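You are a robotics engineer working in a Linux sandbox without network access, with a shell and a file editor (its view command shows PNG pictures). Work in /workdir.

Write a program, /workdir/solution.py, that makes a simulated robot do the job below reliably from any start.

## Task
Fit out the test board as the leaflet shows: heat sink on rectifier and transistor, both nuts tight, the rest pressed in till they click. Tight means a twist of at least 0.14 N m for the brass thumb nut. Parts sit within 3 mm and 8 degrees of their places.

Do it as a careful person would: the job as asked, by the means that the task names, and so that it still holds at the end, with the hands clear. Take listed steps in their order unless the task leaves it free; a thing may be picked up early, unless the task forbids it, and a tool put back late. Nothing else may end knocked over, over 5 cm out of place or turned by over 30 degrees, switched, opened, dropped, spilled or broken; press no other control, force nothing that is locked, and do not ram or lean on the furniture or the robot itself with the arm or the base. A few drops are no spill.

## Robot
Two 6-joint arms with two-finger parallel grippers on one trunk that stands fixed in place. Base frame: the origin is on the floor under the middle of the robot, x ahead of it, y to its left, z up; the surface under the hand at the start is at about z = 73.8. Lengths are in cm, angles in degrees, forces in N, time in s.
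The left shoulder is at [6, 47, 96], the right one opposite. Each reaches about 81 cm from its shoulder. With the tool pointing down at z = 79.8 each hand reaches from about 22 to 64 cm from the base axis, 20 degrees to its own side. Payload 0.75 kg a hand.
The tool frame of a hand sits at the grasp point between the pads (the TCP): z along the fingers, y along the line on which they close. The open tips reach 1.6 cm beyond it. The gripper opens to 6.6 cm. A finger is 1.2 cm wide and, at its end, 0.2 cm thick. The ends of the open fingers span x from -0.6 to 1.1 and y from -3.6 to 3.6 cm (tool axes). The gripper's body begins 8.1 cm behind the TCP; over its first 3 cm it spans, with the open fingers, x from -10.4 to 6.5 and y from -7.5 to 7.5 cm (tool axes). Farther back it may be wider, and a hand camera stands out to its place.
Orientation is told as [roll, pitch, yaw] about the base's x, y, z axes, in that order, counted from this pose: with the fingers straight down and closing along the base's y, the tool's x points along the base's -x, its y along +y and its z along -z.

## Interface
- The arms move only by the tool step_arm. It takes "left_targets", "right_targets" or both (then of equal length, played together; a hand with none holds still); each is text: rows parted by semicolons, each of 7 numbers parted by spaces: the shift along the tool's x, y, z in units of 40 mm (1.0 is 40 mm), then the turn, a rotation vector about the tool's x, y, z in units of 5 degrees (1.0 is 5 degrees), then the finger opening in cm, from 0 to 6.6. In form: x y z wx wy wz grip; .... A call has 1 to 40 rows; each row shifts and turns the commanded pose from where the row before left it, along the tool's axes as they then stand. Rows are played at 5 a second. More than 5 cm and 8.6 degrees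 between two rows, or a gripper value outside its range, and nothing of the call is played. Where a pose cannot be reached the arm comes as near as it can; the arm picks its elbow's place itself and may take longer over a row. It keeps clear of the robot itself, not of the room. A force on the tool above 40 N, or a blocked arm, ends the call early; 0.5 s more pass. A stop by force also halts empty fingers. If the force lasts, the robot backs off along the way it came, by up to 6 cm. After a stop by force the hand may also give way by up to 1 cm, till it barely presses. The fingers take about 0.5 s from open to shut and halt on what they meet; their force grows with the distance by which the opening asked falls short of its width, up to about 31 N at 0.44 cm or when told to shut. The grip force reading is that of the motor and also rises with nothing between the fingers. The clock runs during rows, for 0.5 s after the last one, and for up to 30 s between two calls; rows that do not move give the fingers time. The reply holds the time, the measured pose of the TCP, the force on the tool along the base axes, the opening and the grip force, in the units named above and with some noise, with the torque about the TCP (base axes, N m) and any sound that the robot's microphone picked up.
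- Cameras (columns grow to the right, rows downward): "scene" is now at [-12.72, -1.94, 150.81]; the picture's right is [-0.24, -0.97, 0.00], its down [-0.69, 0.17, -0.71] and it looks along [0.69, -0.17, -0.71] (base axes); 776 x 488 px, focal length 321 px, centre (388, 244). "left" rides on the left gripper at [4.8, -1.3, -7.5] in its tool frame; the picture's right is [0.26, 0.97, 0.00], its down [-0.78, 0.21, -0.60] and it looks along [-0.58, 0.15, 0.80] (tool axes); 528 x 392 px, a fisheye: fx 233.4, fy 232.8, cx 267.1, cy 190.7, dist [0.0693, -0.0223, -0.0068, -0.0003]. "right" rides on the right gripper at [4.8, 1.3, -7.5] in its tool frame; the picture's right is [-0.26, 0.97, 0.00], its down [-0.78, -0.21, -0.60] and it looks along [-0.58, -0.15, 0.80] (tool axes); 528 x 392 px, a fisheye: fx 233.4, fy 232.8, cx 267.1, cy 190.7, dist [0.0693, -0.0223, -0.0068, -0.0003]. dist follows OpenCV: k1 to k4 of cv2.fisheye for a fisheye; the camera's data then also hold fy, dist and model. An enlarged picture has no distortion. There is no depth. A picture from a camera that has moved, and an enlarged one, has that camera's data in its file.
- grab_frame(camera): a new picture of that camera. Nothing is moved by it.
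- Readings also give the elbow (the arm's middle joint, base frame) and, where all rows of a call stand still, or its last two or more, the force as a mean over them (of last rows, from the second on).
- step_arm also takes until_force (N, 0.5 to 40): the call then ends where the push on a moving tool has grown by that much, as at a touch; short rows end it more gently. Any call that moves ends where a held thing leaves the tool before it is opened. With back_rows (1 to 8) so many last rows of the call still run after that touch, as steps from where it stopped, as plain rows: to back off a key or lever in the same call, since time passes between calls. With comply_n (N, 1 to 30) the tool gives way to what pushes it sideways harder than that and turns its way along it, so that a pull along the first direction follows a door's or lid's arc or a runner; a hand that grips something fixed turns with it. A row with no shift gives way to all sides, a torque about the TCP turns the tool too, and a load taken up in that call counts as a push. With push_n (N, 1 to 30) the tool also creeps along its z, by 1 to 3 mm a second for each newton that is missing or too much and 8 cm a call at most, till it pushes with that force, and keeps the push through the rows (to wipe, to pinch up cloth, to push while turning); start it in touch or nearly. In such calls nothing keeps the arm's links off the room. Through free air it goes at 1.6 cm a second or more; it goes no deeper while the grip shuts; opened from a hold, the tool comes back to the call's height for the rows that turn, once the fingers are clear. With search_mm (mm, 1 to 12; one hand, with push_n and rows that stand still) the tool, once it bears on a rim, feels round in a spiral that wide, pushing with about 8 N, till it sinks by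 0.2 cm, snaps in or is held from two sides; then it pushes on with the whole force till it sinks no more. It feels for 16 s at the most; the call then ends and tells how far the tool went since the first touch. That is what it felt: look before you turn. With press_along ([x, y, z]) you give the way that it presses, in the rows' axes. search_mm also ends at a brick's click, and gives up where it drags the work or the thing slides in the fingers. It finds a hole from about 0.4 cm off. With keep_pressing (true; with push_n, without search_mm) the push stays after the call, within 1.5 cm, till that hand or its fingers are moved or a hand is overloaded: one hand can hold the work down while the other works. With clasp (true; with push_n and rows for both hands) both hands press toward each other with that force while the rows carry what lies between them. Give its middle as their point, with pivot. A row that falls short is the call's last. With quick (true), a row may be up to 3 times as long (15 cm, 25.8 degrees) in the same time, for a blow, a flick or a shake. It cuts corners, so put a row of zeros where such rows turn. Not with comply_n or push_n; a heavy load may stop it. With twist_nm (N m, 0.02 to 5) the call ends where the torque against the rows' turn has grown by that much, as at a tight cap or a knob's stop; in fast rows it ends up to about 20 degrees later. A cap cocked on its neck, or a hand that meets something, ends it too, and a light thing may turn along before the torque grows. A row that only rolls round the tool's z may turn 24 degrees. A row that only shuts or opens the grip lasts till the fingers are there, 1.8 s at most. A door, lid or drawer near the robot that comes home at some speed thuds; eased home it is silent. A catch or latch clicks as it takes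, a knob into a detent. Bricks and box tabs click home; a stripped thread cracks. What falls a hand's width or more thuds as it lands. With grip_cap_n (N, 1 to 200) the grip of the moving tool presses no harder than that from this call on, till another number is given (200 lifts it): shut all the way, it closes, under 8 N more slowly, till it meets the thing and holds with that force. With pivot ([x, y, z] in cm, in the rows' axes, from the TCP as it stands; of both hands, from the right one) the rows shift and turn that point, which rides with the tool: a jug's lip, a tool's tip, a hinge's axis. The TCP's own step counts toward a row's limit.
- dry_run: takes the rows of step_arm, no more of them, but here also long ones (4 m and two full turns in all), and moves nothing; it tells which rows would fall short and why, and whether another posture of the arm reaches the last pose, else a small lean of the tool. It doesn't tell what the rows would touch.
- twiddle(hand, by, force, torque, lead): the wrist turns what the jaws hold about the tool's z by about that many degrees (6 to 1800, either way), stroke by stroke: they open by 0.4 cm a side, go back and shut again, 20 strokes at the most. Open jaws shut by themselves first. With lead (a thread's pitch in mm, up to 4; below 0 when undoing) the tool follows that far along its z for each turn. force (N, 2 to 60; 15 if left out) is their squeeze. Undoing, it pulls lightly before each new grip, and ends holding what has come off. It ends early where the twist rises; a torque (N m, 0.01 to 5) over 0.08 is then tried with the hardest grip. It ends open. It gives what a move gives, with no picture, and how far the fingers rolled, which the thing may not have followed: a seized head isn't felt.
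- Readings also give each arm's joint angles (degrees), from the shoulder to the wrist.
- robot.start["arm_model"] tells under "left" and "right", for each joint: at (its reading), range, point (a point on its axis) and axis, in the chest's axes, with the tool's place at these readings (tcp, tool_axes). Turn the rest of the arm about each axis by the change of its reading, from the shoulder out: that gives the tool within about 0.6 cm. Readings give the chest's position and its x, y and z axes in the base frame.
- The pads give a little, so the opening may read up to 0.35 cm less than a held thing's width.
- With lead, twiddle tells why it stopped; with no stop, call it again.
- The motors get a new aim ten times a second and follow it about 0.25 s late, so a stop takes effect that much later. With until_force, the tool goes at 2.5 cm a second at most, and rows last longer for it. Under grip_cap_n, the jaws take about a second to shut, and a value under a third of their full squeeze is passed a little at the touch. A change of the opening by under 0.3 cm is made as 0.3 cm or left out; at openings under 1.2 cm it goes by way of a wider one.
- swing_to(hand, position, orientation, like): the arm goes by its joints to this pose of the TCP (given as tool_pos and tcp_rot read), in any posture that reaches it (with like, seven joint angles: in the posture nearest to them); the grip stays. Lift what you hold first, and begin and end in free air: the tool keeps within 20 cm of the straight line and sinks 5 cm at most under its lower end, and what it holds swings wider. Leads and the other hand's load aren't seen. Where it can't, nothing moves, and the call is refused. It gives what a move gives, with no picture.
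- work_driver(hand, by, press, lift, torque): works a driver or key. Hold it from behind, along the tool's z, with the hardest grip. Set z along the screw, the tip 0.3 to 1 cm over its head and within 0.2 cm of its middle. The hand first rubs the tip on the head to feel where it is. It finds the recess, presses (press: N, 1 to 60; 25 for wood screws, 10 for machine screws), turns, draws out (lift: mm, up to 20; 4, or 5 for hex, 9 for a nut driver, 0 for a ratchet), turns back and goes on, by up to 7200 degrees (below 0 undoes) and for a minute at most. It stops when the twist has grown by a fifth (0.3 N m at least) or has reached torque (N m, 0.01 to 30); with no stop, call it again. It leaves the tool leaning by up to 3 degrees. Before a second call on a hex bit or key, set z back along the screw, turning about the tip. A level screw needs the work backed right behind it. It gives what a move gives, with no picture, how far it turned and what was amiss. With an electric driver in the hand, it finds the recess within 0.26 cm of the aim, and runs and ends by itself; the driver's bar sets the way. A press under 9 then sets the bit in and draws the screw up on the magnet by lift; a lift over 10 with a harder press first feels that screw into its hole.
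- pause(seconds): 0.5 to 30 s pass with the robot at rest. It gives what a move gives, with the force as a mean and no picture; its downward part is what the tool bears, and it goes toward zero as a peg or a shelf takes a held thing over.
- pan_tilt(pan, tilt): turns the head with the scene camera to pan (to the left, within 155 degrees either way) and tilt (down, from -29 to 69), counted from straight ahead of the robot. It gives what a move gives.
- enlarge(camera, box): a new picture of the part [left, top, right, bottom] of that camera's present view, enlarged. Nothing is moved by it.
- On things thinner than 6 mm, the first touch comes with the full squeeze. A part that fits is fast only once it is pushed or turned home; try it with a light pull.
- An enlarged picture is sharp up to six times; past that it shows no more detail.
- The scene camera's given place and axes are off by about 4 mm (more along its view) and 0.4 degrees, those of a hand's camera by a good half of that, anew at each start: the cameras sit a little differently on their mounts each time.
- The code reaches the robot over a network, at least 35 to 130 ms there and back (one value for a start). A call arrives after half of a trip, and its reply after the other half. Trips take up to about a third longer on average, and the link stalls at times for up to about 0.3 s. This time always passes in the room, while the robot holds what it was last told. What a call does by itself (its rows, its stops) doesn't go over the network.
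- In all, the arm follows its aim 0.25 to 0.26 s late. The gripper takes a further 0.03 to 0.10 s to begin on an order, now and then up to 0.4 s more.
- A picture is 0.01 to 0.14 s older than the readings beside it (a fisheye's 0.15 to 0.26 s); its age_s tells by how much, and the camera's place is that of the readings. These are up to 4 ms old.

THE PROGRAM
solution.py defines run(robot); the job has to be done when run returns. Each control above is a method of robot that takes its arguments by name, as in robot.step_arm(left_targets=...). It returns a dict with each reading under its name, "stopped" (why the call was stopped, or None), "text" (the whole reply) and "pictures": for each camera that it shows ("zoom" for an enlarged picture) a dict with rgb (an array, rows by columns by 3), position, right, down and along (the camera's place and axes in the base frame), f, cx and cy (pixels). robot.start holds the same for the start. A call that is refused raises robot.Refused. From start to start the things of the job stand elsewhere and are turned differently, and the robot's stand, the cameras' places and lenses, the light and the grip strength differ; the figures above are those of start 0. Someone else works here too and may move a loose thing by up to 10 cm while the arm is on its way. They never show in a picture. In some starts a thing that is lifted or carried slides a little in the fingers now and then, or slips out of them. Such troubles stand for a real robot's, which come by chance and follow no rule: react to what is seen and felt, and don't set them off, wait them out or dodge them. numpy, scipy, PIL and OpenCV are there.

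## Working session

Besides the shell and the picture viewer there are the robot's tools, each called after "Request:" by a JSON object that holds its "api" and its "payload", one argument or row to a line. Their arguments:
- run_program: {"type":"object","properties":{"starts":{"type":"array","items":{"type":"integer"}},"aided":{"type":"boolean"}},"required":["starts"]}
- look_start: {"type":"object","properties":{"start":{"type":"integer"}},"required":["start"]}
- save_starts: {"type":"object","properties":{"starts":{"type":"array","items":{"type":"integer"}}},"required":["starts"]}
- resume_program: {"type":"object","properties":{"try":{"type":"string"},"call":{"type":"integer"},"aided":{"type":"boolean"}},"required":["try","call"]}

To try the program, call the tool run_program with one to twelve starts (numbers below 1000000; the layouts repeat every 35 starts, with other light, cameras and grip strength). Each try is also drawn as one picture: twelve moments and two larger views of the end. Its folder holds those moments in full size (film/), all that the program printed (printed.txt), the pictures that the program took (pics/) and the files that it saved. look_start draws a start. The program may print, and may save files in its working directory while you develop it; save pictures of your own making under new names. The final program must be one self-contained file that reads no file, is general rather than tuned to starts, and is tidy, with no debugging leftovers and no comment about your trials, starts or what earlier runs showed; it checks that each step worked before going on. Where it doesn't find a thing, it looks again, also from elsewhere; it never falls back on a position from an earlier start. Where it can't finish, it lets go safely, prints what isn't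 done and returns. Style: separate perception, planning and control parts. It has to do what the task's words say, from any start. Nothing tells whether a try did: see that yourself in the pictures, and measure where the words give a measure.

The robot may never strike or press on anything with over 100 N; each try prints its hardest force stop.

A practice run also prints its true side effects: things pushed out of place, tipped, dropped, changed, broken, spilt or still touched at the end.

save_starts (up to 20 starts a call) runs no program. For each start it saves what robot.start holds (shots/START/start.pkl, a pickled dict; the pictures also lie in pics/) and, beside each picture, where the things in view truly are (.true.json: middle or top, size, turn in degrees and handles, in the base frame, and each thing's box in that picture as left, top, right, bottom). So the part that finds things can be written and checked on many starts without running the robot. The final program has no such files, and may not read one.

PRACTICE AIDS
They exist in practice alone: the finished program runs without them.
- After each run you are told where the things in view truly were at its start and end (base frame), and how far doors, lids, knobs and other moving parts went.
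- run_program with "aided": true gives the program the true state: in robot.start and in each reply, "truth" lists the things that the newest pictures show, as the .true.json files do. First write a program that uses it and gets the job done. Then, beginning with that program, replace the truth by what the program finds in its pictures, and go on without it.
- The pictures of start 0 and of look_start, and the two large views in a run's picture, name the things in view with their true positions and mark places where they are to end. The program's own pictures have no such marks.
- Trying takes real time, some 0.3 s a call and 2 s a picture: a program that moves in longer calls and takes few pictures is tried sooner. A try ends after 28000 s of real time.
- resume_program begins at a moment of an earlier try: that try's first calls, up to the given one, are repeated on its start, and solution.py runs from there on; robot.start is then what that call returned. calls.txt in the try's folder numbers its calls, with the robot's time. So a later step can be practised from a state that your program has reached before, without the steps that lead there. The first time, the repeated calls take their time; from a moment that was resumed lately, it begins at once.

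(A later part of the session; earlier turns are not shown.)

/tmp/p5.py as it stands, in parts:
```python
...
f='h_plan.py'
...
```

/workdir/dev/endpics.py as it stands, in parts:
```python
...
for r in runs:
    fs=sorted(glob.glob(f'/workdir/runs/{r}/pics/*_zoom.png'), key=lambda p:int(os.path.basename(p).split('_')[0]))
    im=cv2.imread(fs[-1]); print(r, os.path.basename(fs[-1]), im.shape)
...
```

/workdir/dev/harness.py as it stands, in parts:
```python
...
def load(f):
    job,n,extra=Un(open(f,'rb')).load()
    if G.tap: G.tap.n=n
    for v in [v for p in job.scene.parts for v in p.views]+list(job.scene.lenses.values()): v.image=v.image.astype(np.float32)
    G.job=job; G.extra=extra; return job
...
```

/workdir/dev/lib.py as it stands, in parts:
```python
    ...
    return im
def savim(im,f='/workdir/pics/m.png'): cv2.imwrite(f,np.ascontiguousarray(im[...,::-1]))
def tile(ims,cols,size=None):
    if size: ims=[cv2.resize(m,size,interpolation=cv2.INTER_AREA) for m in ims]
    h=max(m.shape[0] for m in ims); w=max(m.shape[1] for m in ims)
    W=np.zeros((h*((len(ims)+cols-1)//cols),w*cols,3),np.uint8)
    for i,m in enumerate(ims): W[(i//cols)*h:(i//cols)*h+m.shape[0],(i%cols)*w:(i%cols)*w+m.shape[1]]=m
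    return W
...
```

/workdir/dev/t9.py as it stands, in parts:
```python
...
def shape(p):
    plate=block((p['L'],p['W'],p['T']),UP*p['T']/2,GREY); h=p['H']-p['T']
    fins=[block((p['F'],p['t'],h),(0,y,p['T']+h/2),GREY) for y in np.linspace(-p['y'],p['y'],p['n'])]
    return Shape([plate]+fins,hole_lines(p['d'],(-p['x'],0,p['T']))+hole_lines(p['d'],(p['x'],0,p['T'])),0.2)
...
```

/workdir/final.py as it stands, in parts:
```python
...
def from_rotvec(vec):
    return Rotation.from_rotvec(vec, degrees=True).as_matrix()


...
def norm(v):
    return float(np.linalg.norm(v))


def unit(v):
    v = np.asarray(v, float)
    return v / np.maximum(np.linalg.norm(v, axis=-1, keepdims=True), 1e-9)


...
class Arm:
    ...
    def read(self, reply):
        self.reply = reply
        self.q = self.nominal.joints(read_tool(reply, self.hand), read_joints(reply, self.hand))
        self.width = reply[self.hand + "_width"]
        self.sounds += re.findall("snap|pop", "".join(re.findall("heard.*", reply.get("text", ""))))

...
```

```bash
cd /workdir && sed -n 318,334p src/c_models.py; grep -n "PALM\b\|LENS\|FINGERS\b\|^TIP" src/*.py | head -12; sed -n '/^TIP/,/^class /p' src/e_kin.py | head -40; cat dev/harness.py | head -90; tail -150 runs/054_start32/calls.txt | awk '{printf "%s:%s:%s ", $1,$2,substr($4,1,4)}'; echo; ls runs/054_start32/pics | wc -l
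```

```text
    return pose(rot, apply(T, kind.middle) - rot @ kind.middle)


RESTS = {kind: resting_poses(kind) for kind in KINDS.values()}
WAYS_TO_LIE = {kind: ways_to_lie(kind) for kind in KINDS.values()}
STUDS = [place.at * (1, 1, 0) for place in PLACES if place.fixing == SCREWED]
BOARD_BODIES = ([block((*BOARD_FRAME, 2.0), -UP)] + [place.wall() for place in SOCKETS]
                + [drum(STUD_DIAMETER, STUD_HEIGHT, at + UP * STUD_HEIGHT / 2) for at in STUDS])
MAT_SPOTS = np.array([(x, y, TABLE_HEIGHT - BOARD_HEIGHT)
                      for x in np.arange(-18, 18.1, 0.5) for y in np.arange(-15, -1, 0.5)
                      if abs(x) > 13 and y > -9 or abs(x) < 15 and y < -11])
DECK_FRONT, DECK_HEIGHT = 18.6, 85.2
PEDESTAL_FRONT, PEDESTAL_SIDE, PEDESTAL_HEIGHT = 15.0, 37.0, 92.0
TABLE_FRONT, TABLE_LEFT = -21.0, 29.0
BAG = [block((length, 13.0 - front, 2 * height), (37.5, 6.5 + front / 2, TABLE_HEIGHT - BOARD_HEIGHT))
       for length, front, height in ((22.0, 6.6, 1.5), (33.0, 8.3, 3.5), (41.0, 11.0, 5.0))]
CLUTTER_BEHIND, CLUTTER_SLOPE, CLUTTER_HEIGHT = 12.5, 1.7, 104.0
src/c_models.py:7:TIP = np.array([0.28, 0.0, 1.6])
src/c_models.py:8:TIP_HALF_WIDTH = 0.44
src/c_models.py:26:FINGERS = {side: finger(side) for side in (-1, 1)}
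src/c_models.py:27:PALM = [prism([(-8.1, -2.2, 2.2, -7.6, 7.6), (-11.0, -2.2, 2.2, -7.6, 7.6)]),
src/c_models.py:30:LENS = prism([(-7.0, 4.6, 5.8, -2.3, 2.3), (-8.2, 2.0, 6.6, -2.6, 2.6), (-9.4, 2.0, 6.0, -2.6, 2.6)])
src/g_scene.py:27:    return ([(tool @ pose(None, (0, side * arm.width / 2, 0)), FINGERS[side], 0.12) for side in (-1, 1)],
src/g_scene.py:28:            [(tool, PALM + [LENS], 0.3), (np.eye(4), [forearm], 0.0)])
src/h_plan.py:20:BLADE_POINTS = skin(FINGERS[1][:1], 0.3)
src/h_plan.py:22:FINGER_POINTS = np.vstack([BLADE_POINTS, skin(FINGERS[1], 1.0)])
src/h_plan.py:23:PALM_POINTS = skin(PALM + [LENS], 1.5)
src/h_plan.py:24:KEEL = np.vstack([solid.corners for solid in PALM + [LENS]])


# ---- development harness
import pickle,os,sys,time,io
np.set_printoptions(suppress=True,linewidth=200,precision=2,floatmode='fixed')
NAMES={'bridge rectifier':'rectifier','power transistor':'transistor','long heat sink':'heat sink','choke coil':'choke','black box capacitor':'black capacitor','grey box capacitor':'grey capacitor','small transformer':'transformer','yellow box capacitor':'yellow capacitor','plug-in relay':'relay','blue can capacitor':'blue can','purple can capacitor':'purple can','fuse carrier':'fuse carrier','control card':'control card','round buzzer':'buzzer','brass thumb nut':'nut'}
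class G: tap=None; job=None; log=None; loud=False; shows=0; stop=None; cpu=time.process_time()
class Tap:
    def __init__(s,robot): s._r=robot; s.start=robot.start; s.Refused=robot.Refused; s.n=0; s.now=robot.start.get('truth') or []; s.clock=0; s.last=robot.start
    def __getattr__(s,name):
        if name.startswith('__'): raise AttributeError(name)
        def call(**kw):
            r=getattr(s._r,name)(**kw); s.n+=1; s.now=r.get('truth') or []
            if 'left_tool_pos' in r:
                s.last=r; s.clock=r['clock']
                ex=[l for l in r['text'].split('\n') if l and not l.startswith(('left_','right_','clock','chest','head','left joints','right joints','stops so far','stopped in'))]
                if ex or r['stopped']: note('  <%s>'%name,r['stopped'] or '',' '.join(ex)[:400])
            return r
        return call
def overlay(view,kind,T):
    im=np.clip(view.image,0,255).astype(np.uint8).copy()
    i,p,a,o=kind.shape.seen_from(apply(inverse(T),view.eye)); w=apply(T,p); w=w[view.shows(w)] if len(w) else w
    for u,v in view.project(w): cv2.circle(im,(int(u*16),int(v*16)),14,(255,0,255),-1,cv2.LINE_AA,4)
    return im
def note(*a,quiet=0,show=None):
    if G.log is None: G.log=open('log.txt','a')
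    n=G.tap.n if G.tap else 0
    line='%d '%n+' '.join(str(x) for x in a if x is not None)
    if show:
        os.makedirs('ov',exist_ok=True); G.shows+=1
        cv2.imwrite('ov/%04d_%d.jpg'%(n,G.shows),overlay(*show)[...,::-1])
    G.log.write(line+'\n'); G.log.flush()
    if G.loud and not quiet: print(line)
def truth(part,place=None):
    if not G.tap: return None
    l=[x for x in G.tap.now if NAMES.get(x['name'])==part.kind.name]
    if not l: return None
    x=min(l,key=lambda x:norm(np.subtract(x['centre'],part.centre))); c=np.array(x['centre'])
    B=G.job.rig.board[:3,3]; B=np.array([round((B[0]-3.3)/5)*5+3.3,round((B[1]-.2)/5)*5+.2,75.56])
    p=min((p for p in PLACES if p.kind is part.kind),key=lambda p:norm(B+[p.at[1],-p.at[0],0]-c))
    return 'true %s yaw %.0f tilt %.0f'%(c-B-[p.at[1],-p.at[0],p.at[2]+part.kind.middle[2]],x['yaw'],x['tilt'])
class Pk(pickle.Pickler):
    def persistent_id(s,o):
        if isinstance(o,Kind): return ('k',o.name)
        if isinstance(o,Place): return ('p',PLACES.index(o))
        if isinstance(o,Tap): return ('r',0)
        if isinstance(o,type) and globals().get(o.__name__) is o and o.__module__==Job.__module__: return ('c',o.__name__)
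    def reducer_override(s,o):
        if type(o).__module__==Job.__module__ and not isinstance(o,type) and hasattr(o,'__dict__') and not callable(o):
            d=dict(o.__dict__)
            if isinstance(o,View): d['image']=np.clip(o.image+0.5,0,255).astype(np.uint8)
            if isinstance(o,Planner): d['known_grasps']={}
            if isinstance(o,Job): d.pop('troubles',0)
            return (object.__new__,(type(o),),d)
        return NotImplemented
class Un(pickle.Unpickler):
    def persistent_load(s,i): return {'k':lambda:KINDS[i[1]],'p':lambda:PLACES[i[1]],'r':lambda:G.tap,'c':lambda:globals()[i[1]]}[i[0]]()
def checkpoint(job,extra=None):
    Pk(open('cp%d.pkl'%G.tap.n,'wb')).dump((job,G.tap.n,extra)); note('CHECKPOINT clock %.0f cpu %.0f'%(G.tap.clock,time.process_time()-G.cpu),[p.kind.name[:5] for p in job.scene.parts if p.place][-2:])
def load(f):
    job,n,extra=Un(open(f,'rb')).load()
    if G.tap: G.tap.n=n
    for v in [v for p in job.scene.parts for v in p.views]+list(job.scene.lenses.values()): v.image=v.image.astype(np.float32)
    G.job=job; G.extra=extra; return job
def begin(robot,state=None):
    G.tap=Tap(robot)
    if isinstance(state,(list,tuple)): state=[s for s in state if s.split('/')[0].split('_')[1]==os.getcwd().split('_')[-1]][0]
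    G.job=load('/workdir/runs/'+state) if state else Job(G.tap)
    upgrade(G.job)
    if state and 'left_tool_pos' in robot.start and max(np.abs(G.job.arms[h].q-read_joints(robot.start,h)).max() for h in HANDS)>1: print('REPLAY DIFFERS'); raise Enough
    return G.job
def upgrade(job):
    if not hasattr(job.scene,'greys'): job.scene.greys={n:np.zeros((0,3)) for n in job.scene.lenses}
    if G.tap: job.troubles=(Mishap,G.tap.Refused,ValueError)
    for o,k,v in [(job,'prepared',True),(job,'checked',False),(job.planner,'failures',{}),(job.worker,'clicked',set()),(job.worker,'jammed',set())]+[(p,'support',0.0) for p in job.scene.parts]+[(a,'calls',50) for a in job.arms.values()]:
        if not hasattr(o,k): setattr(o,k,v)
    for o,k,v in [(p,'leaning',False) for p in job.scene.parts]+[(a,k,v) for a in job.arms.values() for k,v in (('sounds',[]),('astray',False),('play_of_joints',Arm.PLAY.copy()))]:
        if not hasattr(o,k): setattr(o,k,v)
View.cast=np.ones(3)
class Enough(Exception): pass
def on_progress(job):
    checkpoint(job)
    if G.stop and G.stop(job): raise Enough
def on_mishap(job):
    import traceback; e=sys.exc_info()[1]; note('MISHAP',e,[f.name for f in traceback.extract_tb(e.__traceback__)][1:]); checkpoint(job)
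    G.mishaps=getattr(G,'mishaps',0)+1
    if G.mishaps>getattr(G,'max_mishaps',99): raise Enough
def zoom(job,hand,part):
    o='left' if hand=='right' else 'right'
    job.scene.look(o,job.arms[o].tool[:3,3]-UP*30,2); job.scene.look('scene',part.centre,5); job.scene.look(hand,part.centre,4)
765:1972.6:step 766:1976.0:step 767:1980.9:step 768:1984.5:step 769:1989.3:step 770:1992.6:step 771:1997.4:step 772:2001.0:step 773:2005.9:step 774:2007.7:step 775:2009.3:step 776:2010.4:step 777:2012.2:step 778:2014.5:step 779:2017.6:step 780:2017.7:enla 781:2029.3:step 782:2030.5:step 783:2030.7:enla 784:2033.3:step 785:2035.1:step 786:2036.3:step 787:2042.2:step 788:2042.3:enla 789:2046.0:step 790:2047.1:step 791:2048.5:step 792:2050.9:step 793:2051.0:enla 794:2057.6:step 795:2058.4:swin 796:2065.5:step 797:2065.6:enla 798:2068.2:step 799:2069.6:step 800:2071.0:step 801:2072.5:step 802:2073.9:step 803:2075.9:step 804:2077.2:step 805:2085.8:step 806:2088.1:step 807:2088.2:enla 808:2090.3:step 809:2090.4:enla 810:2090.6:enla 811:2094.2:step 812:2097.8:step 813:2102.6:step 814:2104.5:step 815:2106.1:step 816:2107.7:step 817:2108.8:step 818:2110.2:step 819:2113.1:step 820:2113.2:enla 821:2121.9:step 822:2123.5:step 823:2124.4:swin 824:2124.5:enla 825:2130.5:step 826:2132.4:step 827:2135.2:step 828:2136.2:step 829:2138.3:step 830:2142.8:step 831:2142.9:enla 832:2150.0:step 833:2150.1:enla 834:2162.8:step 835:2171.1:step 836:2171.2:enla 837:2174.0:step 838:2175.9:step 839:2177.3:step 840:2179.7:step 841:2180.9:step 842:2185.6:step 843:2185.7:enla 844:2189.4:step 845:2190.4:step 846:2191.9:step 847:2194.1:step 848:2194.2:enla 849:2197.0:step 850:2197.1:enla 851:2200.1:step 852:2206.2:step 853:2207.4:step 854:2212.3:step 855:2213.5:step 856:2222.2:step 857:2223.0:step 858:2223.8:swin 859:2223.9:enla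 860:2224.4:enla 861:2224.5:enla 862:2224.7:enla 863:2224.8:enla 864:2225.0:enla 865:2225.2:enla 866:2225.4:enla 867:2225.7:enla 868:2231.2:step 869:2231.3:enla 870:2236.5:step 871:2242.9:step 872:2243.1:enla 873:2253.3:step 874:2258.5:step 875:2258.6:enla 876:2261.2:step 877:2262.6:step 878:2264.5:step 879:2265.7:step 880:2272.0:step 881:2272.1:enla 882:2275.6:step 883:2276.6:step 884:2278.1:step 885:2280.3:step 886:2280.4:enla 887:2289.4:step 888:2291.1:step 889:2291.2:enla 890:2293.5:step 891:2296.0:step 892:2297.2:step 893:2304.7:step 894:2304.8:enla 895:2306.9:step 896:2307.0:enla 897:2307.2:enla 898:2310.5:step 899:2314.1:step 900:2318.9:step 901:2322.3:step 902:2327.2:step 903:2330.6:step 904:2335.4:step 905:2337.2:step 906:2339.1:step 907:2340.9:step 908:2341.9:step 909:2343.7:step 910:2345.3:step 911:2348.2:step 912:2349.1:swin 913:2357.3:step 914:2357.4:enla 
390
```

```bash
cd /workdir && cat > dev/seq.py <<'EOF'
import sys, glob, os, json
import numpy as np, cv2
run=sys.argv[1]; a,b=int(sys.argv[2]),int(sys.argv[3]); step=int(sys.argv[4]) if len(sys.argv)>4 else 1
W=int(sys.argv[5]) if len(sys.argv)>5 else 260
d='/workdir/runs/'+run
calls=[int(l.split()[0]) for l in open(d+'/calls.txt') if 'enlarge' in l]
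pics=sorted(glob.glob(d+'/pics/*_zoom.png'),key=lambda f:int(f.split('/')[-1].split('_')[0]))
m=dict(zip(calls[-len(pics):],pics))
ims=[]
for n in [k for k in sorted(m) if a<=k<=b][::step]:
    im=cv2.imread(m[n]); s=min(W/im.shape[1],W*0.8/im.shape[0]); im=cv2.resize(im,None,fx=s,fy=s,interpolation=cv2.INTER_AREA)
    t=np.zeros((int(W*0.8)+1,W+1,3),np.uint8); t[:im.shape[0],:im.shape[1]]=im
    cv2.putText(t,str(n),(3,16),0,0.55,(0,255,255),2); ims.append(t)
c=1560//W
while len(ims)%c: ims.append(np.zeros_like(ims[0]))
cv2.imwrite('/workdir/pics/m.png',np.vstack([np.hstack(ims[k:k+c]) for k in range(0,len(ims),c)]))
EOF
python dev/seq.py 054_start32 780 914; sed -n 1,32p src/c_models.py
```

```text
# =============================================================================================
# Models: the gripper, the parts and the board
# =============================================================================================

TIP = np.array([0.28, 0.0, 1.6])
TIP_HALF_WIDTH = 0.44
FULL_OPENING = 6.6
CAMERA_PLACES = {"left": (4.77, -1.27, -7.5), "right": (4.77, 1.27, -7.5)}


def prism(sections):
    """Solid through rectangles, each given as (z, x from, x to, y from, y to)."""
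    return Solid([(x, y, z) for z, x0, x1, y0, y1 in sections for x in (x0, x1) for y in (y0, y1)])


def finger(side):
    """A shut finger in the tool frame: blade, knuckle and carriage."""
    end, waist = (1.6, -0.16, 0.72, 0.0, 0.18), (-4.1, -2.4, 2.0, 0.5, 2.4)
    pieces = ([end, waist], [waist, (-5.2, -2.9, 3.1, 0.6, 2.6), (-6.5, -2.9, 3.1, 0.7, 2.6)],
              [(-6.5, -2.1, 2.1, 0.7, 2.6), (-8.3, -2.1, 2.1, 0.7, 2.6)])
    return [prism([(z, x0, x1, side * y0, side * y1) for z, x0, x1, y0, y1 in piece]) for piece in pieces]


FINGERS = {side: finger(side) for side in (-1, 1)}
PALM = [prism([(-8.1, -2.2, 2.2, -7.6, 7.6), (-11.0, -2.2, 2.2, -7.6, 7.6)]),
        prism([(-11.0, -3.0, 3.0, -3.0, 3.0), (-23.0, -3.0, 3.0, -3.0, 3.0)]),
        prism([(-9.5, -10.4, -5.0, -2.4, 2.4), (-11.7, -11.3, -2.0, -2.4, 2.4), (-14.0, -8.5, -2.0, -2.4, 2.4)])]
LENS = prism([(-7.0, 4.6, 5.8, -2.3, 2.3), (-8.2, 2.0, 6.6, -2.6, 2.6), (-9.4, 2.0, 6.0, -2.6, 2.6)])

BLACK, GREY, BROWN = (45, 45, 45), (180, 180, 180), (150, 80, 45)
```

View /workdir/pics/m.png

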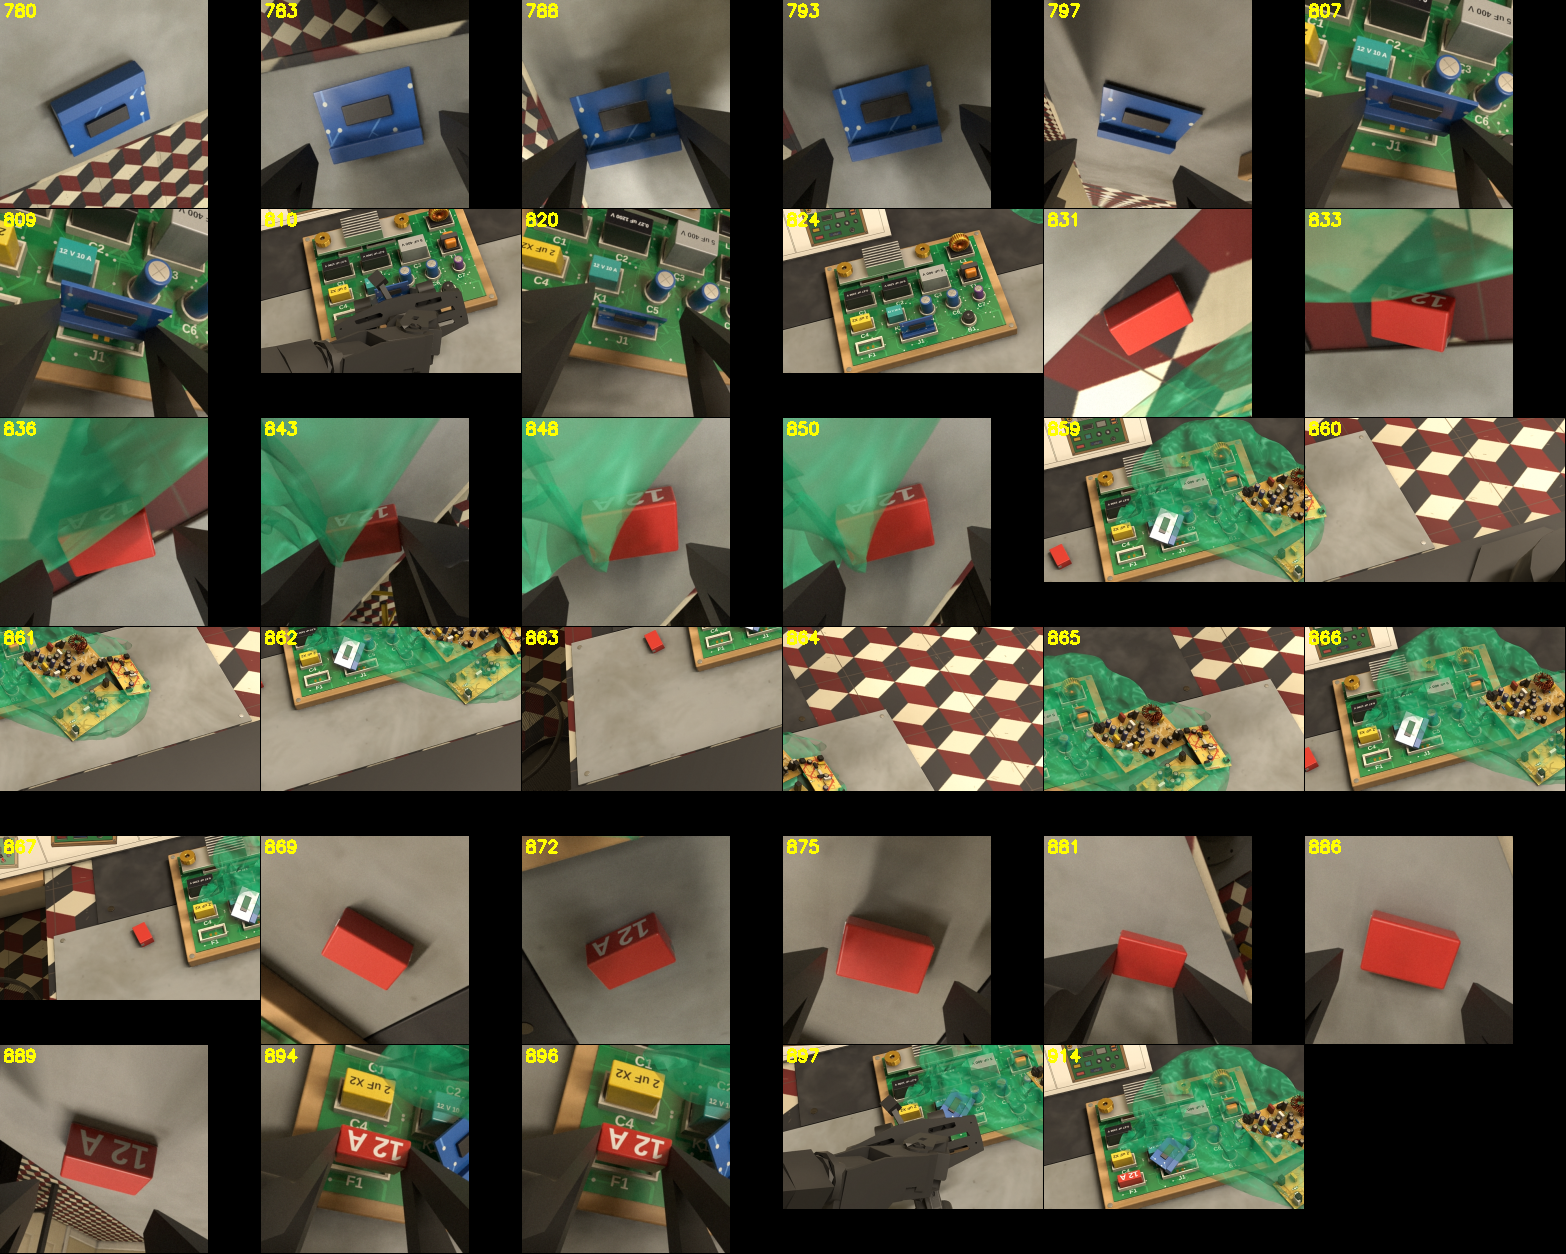

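```bash
cd /workdir && cat > dev/b1.py <<'EOF'
import sys; exec(open('/workdir/dev/lib.py').read())
def picmap(run):
    d='/workdir/runs/'+run
    calls=[int(l.split()[0]) for l in open(d+'/calls.txt') if 'enlarge' in l]
    pics=sorted(glob.glob(d+'/pics/*_zoom.png'),key=lambda f:int(f.split('/')[-1].split('_')[0]))
    return dict(zip(calls[-len(pics):],pics))
m=picmap('054_start32')
B=np.array([43.3,-4.8,73.8])
for n in (831,833,836):
    p=json.load(open(m[n][:-4]+'.json')); print(n,{k:(np.round(v,2).tolist() if not isinstance(v,str) else v) for k,v in p.items()}); print('  rel',np.array(p['position'])-B)
print(os.listdir('/workdir/runs/054_start32/pics')[:5], [f for f in os.listdir('/workdir/runs/054_start32/pics') if 'zoom' not in f])
ims=[cv2.imread(m[n])[...,::-1] for n in (831,833)]
ims=[cv2.resize(i,None,fx=500/i.shape[0],fy=500/i.shape[0]) for i in ims]
f=sorted(glob.glob('/workdir/runs/054_start32/film/*.png'))
ims.append(cv2.resize(cv2.imread(f[1])[90:240,290:480,::-1],None,fx=3.3,fy=3.3,interpolation=cv2.INTER_CUBIC))
savim(tile(ims,3))
EOF
OMP_NUM_THREADS=1 python dev/b1.py; grep -n "^83[0-9] " runs/054_start32/calls.txt | head -3; grep -l -i "bag" dev/*.py
```

```text
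831 {'position': [36.27, -32.95, 86.75], 'right': [0.7, 0.67, 0.24], 'down': [0.31, -0.59, 0.75], 'along': [0.64, -0.45, -0.62], 'f': 1074.0, 'cx': 216.0, 'cy': 488.7, 'age_s': 0.21}
  rel [ -7.03 -28.15  12.95]
833 {'position': [53.67, -44.08, 87.78], 'right': [-0.3, -0.89, -0.34], 'down': [-0.76, 0.0, 0.65], 'along': [-0.58, 0.46, -0.67], 'f': 1067.0, 'cx': 213.8, 'cy': 487.5, 'age_s': 0.22}
  rel [ 10.37 -39.28  13.98]
836 {'position': [52.04, -41.05, 84.35], 'right': [-0.56, -0.82, 0.05], 'down': [-0.53, 0.41, 0.74], 'along': [-0.63, 0.39, -0.67], 'f': 861.6, 'cx': 266.3, 'cy': 503.6, 'age_s': 0.23}
  rel [  8.74 -36.25  10.55]
['011_zoom.png', '624_zoom.json', '404_zoom.png', '050_zoom.json', '842_zoom.json'] ['000_scene.png', '000_left.json', '000_left.png', '000_scene.json', '005_scene.png', '005_scene.json', '003_scene.json', '003_scene.png', '000_right.png', '000_right.json']
830:830 2142.8 s step_arm
831:831 2142.9 s enlarge
832:832 2150.0 s step_arm
```

View /workdir/pics/m.png

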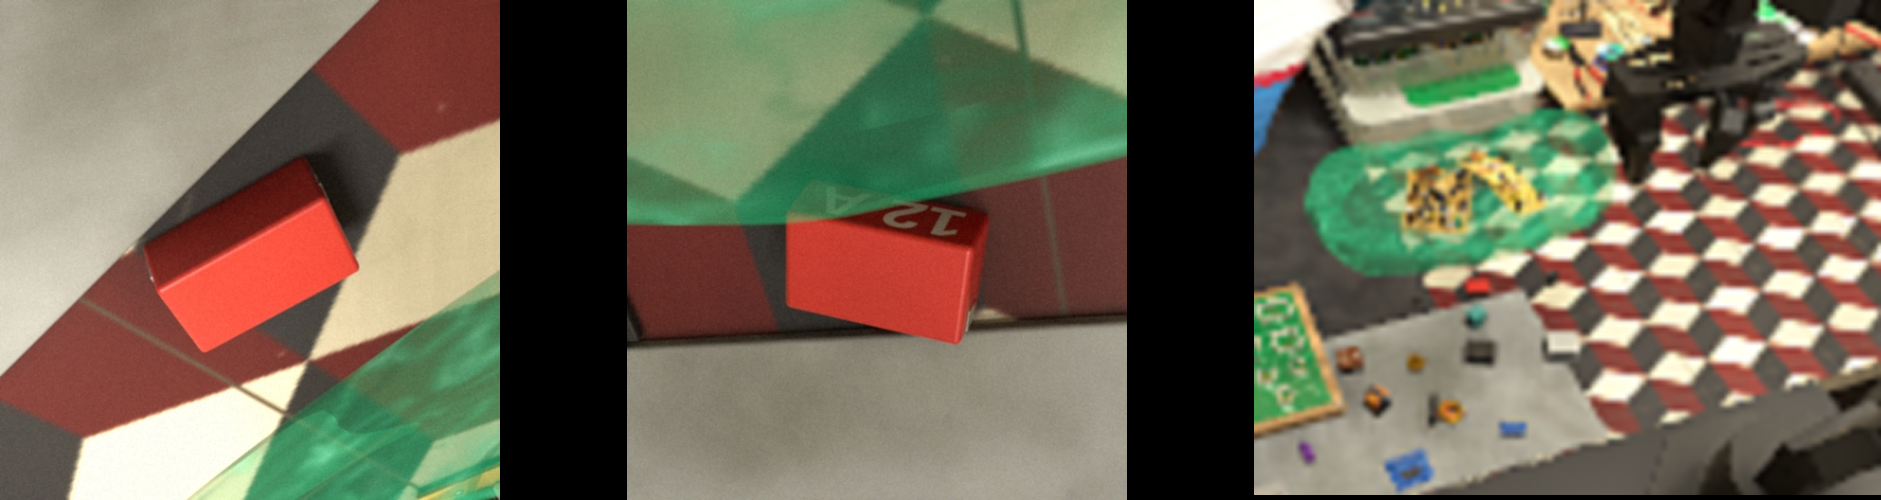

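```bash
cd /workdir && cat dev/x1.py; sed -n 90,120p dev/harness.py; cat > dev/b2.py <<'EOF'
import sys; exec(open('/workdir/dev/lib.py').read())
def picmap(run):
    d='/workdir/runs/'+run
    calls=[int(l.split()[0]) for l in open(d+'/calls.txt') if 'enlarge' in l]
    pics=sorted(glob.glob(d+'/pics/*_zoom.png'),key=lambda f:int(f.split('/')[-1].split('_')[0]))
    return dict(zip(calls[-len(pics):],pics))
BD={'054_start32':(43.3,-4.8),'054_start33':(53.3,.2),'054_start1052':(58.3,.2),'054_start1348':(48.3,15.2),'054_start1163':(58.3,-4.8),'054_start1274':(43.3,.2)}
ims=[]
for run,B in BD.items():
    m=picmap(run); S=12
    xs,ys=np.meshgrid(np.arange(22,-4,-1/S),np.arange(-8,-64,-1/S),indexing='ij')
    P=np.stack([xs+B[0],ys+B[1],np.full(xs.shape,73.6)],-1); out=np.zeros(P.shape,np.uint8)
    def paste(f):
        p=json.load(open(f[:-4]+'.json')); im=cv2.imread(f)[...,::-1]
        d=P-p['position']; z=d@p['along']; u=d@p['right']/z*p['f']+p['cx']; v=d@p['down']/z*p['f']+p['cy']
        ok=(u>0)&(u<im.shape[1]-1)&(v>0)&(v<im.shape[0]-1)
        out[ok]=cv2.remap(im,u.astype(np.float32),v.astype(np.float32),cv2.INTER_LINEAR)[ok]
    paste(sorted(glob.glob(f'/workdir/runs/{run}/pics/*_scene.png'))[-1])
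    k=[n for n in sorted(m) if json.load(open(m[n][:-4]+'.json'))['position'][2]>140][1:9]
    for n in k: paste(m[n])
    out=np.ascontiguousarray(out)
    for L,fr,h in ((22.0, 6.6, 1.5), (33.0, 8.3, 3.5), (41.0, 11.0, 5.0)):
        cv2.rectangle(out,(int((37.5-L/2-8)*S),int((22-13)*S)),(int((37.5+L/2-8)*S),int((22-fr)*S)),(255,0,255),1)
    cv2.putText(out,run,(5,15),0,.5,(255,255,0),1); ims.append(out)
savim(tile(ims,2))
EOF
OMP_NUM_THREADS=1 python dev/b2.py; cp pics/m.png pics/m2.png; python dev/seq.py 054_start1311 100 175 1 260
```

```text
def start_no(): return int(os.getcwd().split('start')[-1])
def _nutlog(w,tag):
    job=G.job
    if all(job.worker.parked(a) for a in job.arms.values()):
        for o in HANDS: job.scene.look(o,job.arms[o].tool[:3,3]-UP*30,2)
        job.scene.look('scene',w.nut.centre,4); note('NUT',tag,w.place.at[0],'h %.3f'%w.height,truth(w.nut))
_sh,_tn=Wrench.seen_height,Worker.tighten_nuts
def _sh2(s):
    h=_sh(s); _nutlog(s,'seen'); return h
def _tn2(s):
    _tn(s); s.clear_view()
    for w in s.wrenches.values(): _nutlog(w,'tight')
Wrench.seen_height,Worker.tighten_nuts=_sh2,_tn2
def run(robot):
    G.views=[]; G.max_mishaps=8
    if 35<=start_no()<350: Worker.tighten_nuts=lambda s:setattr(s,'nuts_tight',True)
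    try:
        job=begin(robot); job.build(); print('checked',job.checked)
    except Enough as e: print('end',e)
    checkpoint(job,G.views)
    job.scene.look(o,job.arms[o].tool[:3,3]-UP*30,2); job.scene.look('scene',part.centre,5); job.scene.look(hand,part.centre,4)
_play,_aims=Arm.play,Arm.aims
def _aims2(s,path,loads=None):
    G.path=np.array(path),loads; return _aims(s,path,loads)
def _play2(s,aims,openings=None,**o):
    q0=s.q.copy(); path=getattr(G,'path',None); G.path=None; bias=np.array(s.bias)
    try: _play(s,aims,openings,**o)
    finally:
        with open('arm.pkl','ab') as f: pickle.dump(dict(n=G.tap.n,by=sys._getframe(1).f_code.co_name,hand=s.hand,q0=q0,path=path,cmd=s.nominal.posture(np.array(aims)),q=s.q.copy(),bias=bias,F=s.reply[s.hand+'_ft_force'],M=s.reply[s.hand+'_moment'],w=s.nominal.weight(s.q),tag=getattr(G,'tag',None)),f)
Arm.play,Arm.aims=_play2,_aims2
def armlog(run):
    out=[]
    with open('/workdir/runs/%s/arm.pkl'%run,'rb') as f:
        while f.peek(1): out.append(pickle.load(f))
    return out

def dump(tag,*what):
    if not G.tap: return
    os.makedirs('dump',exist_ok=True); Pk(open('dump/%s%04d.pkl'%(tag,G.tap.n),'wb')).dump((what,G.tap.now))
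_fih,_exa=found_in_hand,Scene.examine
def found_in_hand(view,kind,grip):
    h=G.tap and G.job.worker.hold
    if h: dump('hand',view,kind,grip,h.arm.tool)
    return _fih(view,kind,grip)
def _examine(s,part,view):
    dump('exam',part,view,[(p.kind,p.pose,p.place) for p in s.others(part)],s.rig.board); return _exa(s,part,view)
Scene.examine=_examine
def start_no(): return int(os.getcwd().split('start')[-1])
```

View /workdir/pics/m2.png

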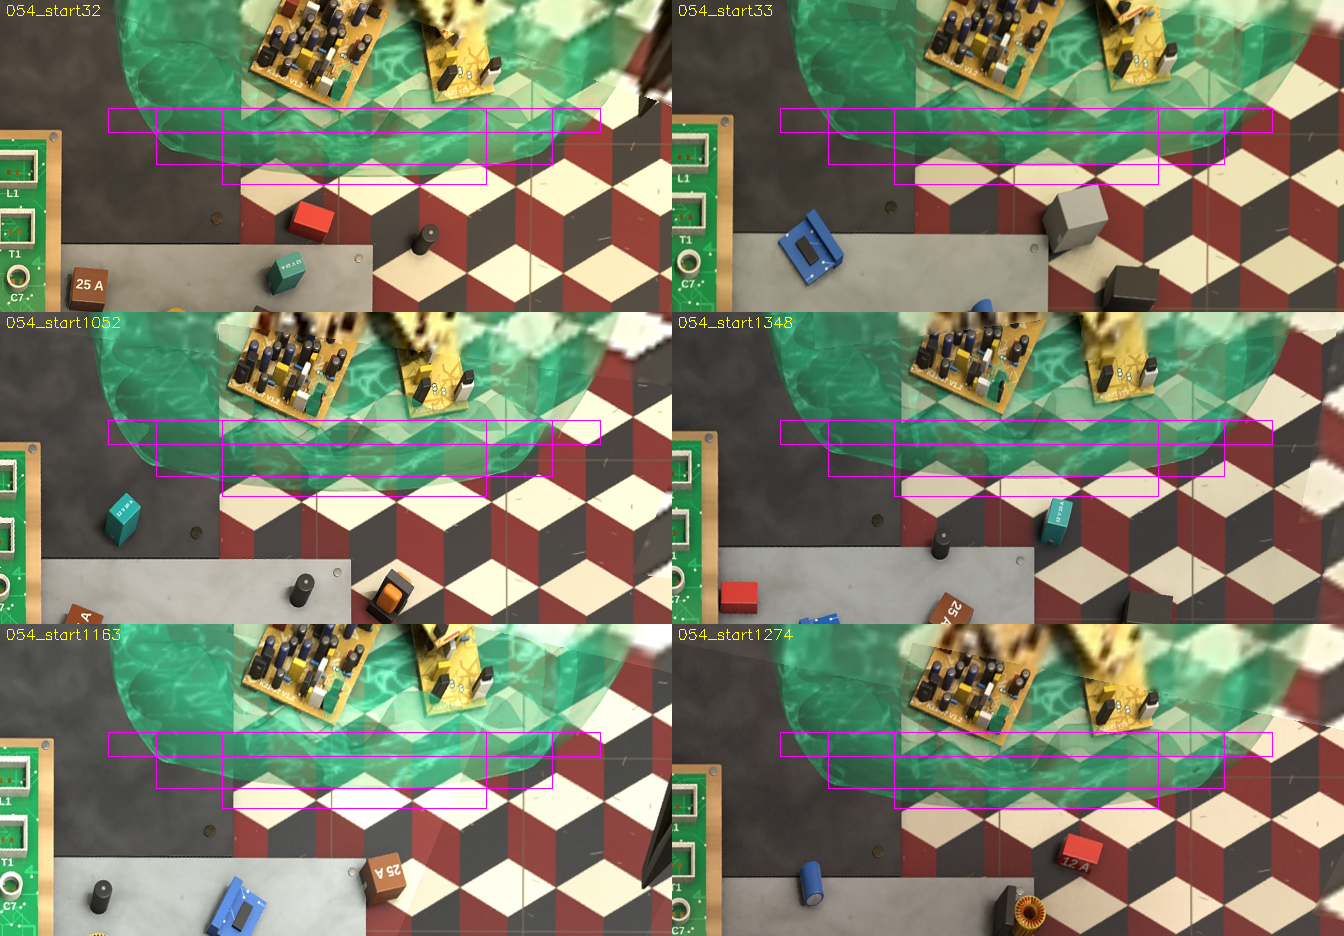

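```bash
cd /workdir && cat > dev/b3.py <<'EOF'
import sys; exec(open('/workdir/dev/lib.py').read())
def picmap(run):
    d='/workdir/runs/'+run
    calls=[int(l.split()[0]) for l in open(d+'/calls.txt') if 'enlarge' in l]
    pics=sorted(glob.glob(d+'/pics/*_zoom.png'),key=lambda f:int(f.split('/')[-1].split('_')[0]))
    return dict(zip(calls[-len(pics):],pics))
m=picmap('054_start32'); B=np.array([43.3,-4.8,73.8]); F=np.array([46.5,-37.7,74.1])
for n,c,edge in ((831,(252,255),[(200,492),(280,422),(340,378),(420,322),(495,275)]),(833,(887-627,262),[(5,215),(120,225),(250,205),(380,180),(495,157)])):
    f=m[n]; p=json.load(open(f[:-4]+'.json')); im=cv2.imread(f); s=im.shape[0]/500
    ray=lambda u,v: unit(np.array(p['along'])+np.array(p['right'])*(u*s-p['cx'])/p['f']+np.array(p['down'])*(v*s-p['cy'])/p['f'])
    e=np.array(p['position']); a,b=ray(*c),unit(F-e); R=from_rotvec(np.degrees(np.cross(a,b))); print(n,'corr deg',np.degrees(norm(np.cross(a,b))))
    for uv in edge:
        r=R@ray(*uv); print('  ',[ (z,np.round((e+r*(73.8+z-e[2])/r[2]-B)[:2],1).tolist()) for z in (0,1,2,3,4)])
EOF
OMP_NUM_THREADS=1 python dev/b3.py
```

```text
831 corr deg 0.832752743344432
   [(0, [7.0, -38.0]), (1, [6.0, -37.3]), (2, [4.9, -36.5]), (3, [3.8, -35.7]), (4, [2.7, -35.0])]
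   [(0, [7.0, -35.6]), (1, [5.9, -35.0]), (2, [4.8, -34.5]), (3, [3.8, -33.9]), (4, [2.7, -33.3])]
   [(0, [7.2, -34.1]), (1, [6.1, -33.6]), (2, [5.0, -33.2]), (3, [3.9, -32.7]), (4, [2.8, -32.3])]
   [(0, [7.4, -32.3]), (1, [6.3, -31.9]), (2, [5.2, -31.6]), (3, [4.1, -31.3]), (4, [3.0, -31.0])]
   [(0, [7.8, -30.7]), (1, [6.6, -30.5]), (2, [5.5, -30.3]), (3, [4.4, -30.1]), (4, [3.2, -29.9])]
833 corr deg 1.2196087981992512
   [(0, [4.5, -28.3]), (1, [4.9, -29.1]), (2, [5.3, -29.8]), (3, [5.7, -30.6]), (4, [6.2, -31.4])]
   [(0, [4.0, -30.4]), (1, [4.5, -31.1]), (2, [4.9, -31.7]), (3, [5.4, -32.3]), (4, [5.8, -33.0])]
   [(0, [4.1, -32.9]), (1, [4.5, -33.3]), (2, [5.0, -33.8]), (3, [5.4, -34.2]), (4, [5.9, -34.7])]
   [(0, [4.2, -35.0]), (1, [4.6, -35.3]), (2, [5.1, -35.6]), (3, [5.5, -35.9]), (4, [6.0, -36.2])]
   [(0, [4.3, -36.7]), (1, [4.7, -36.9]), (2, [5.2, -37.1]), (3, [5.6, -37.3]), (4, [6.0, -37.4])]
```

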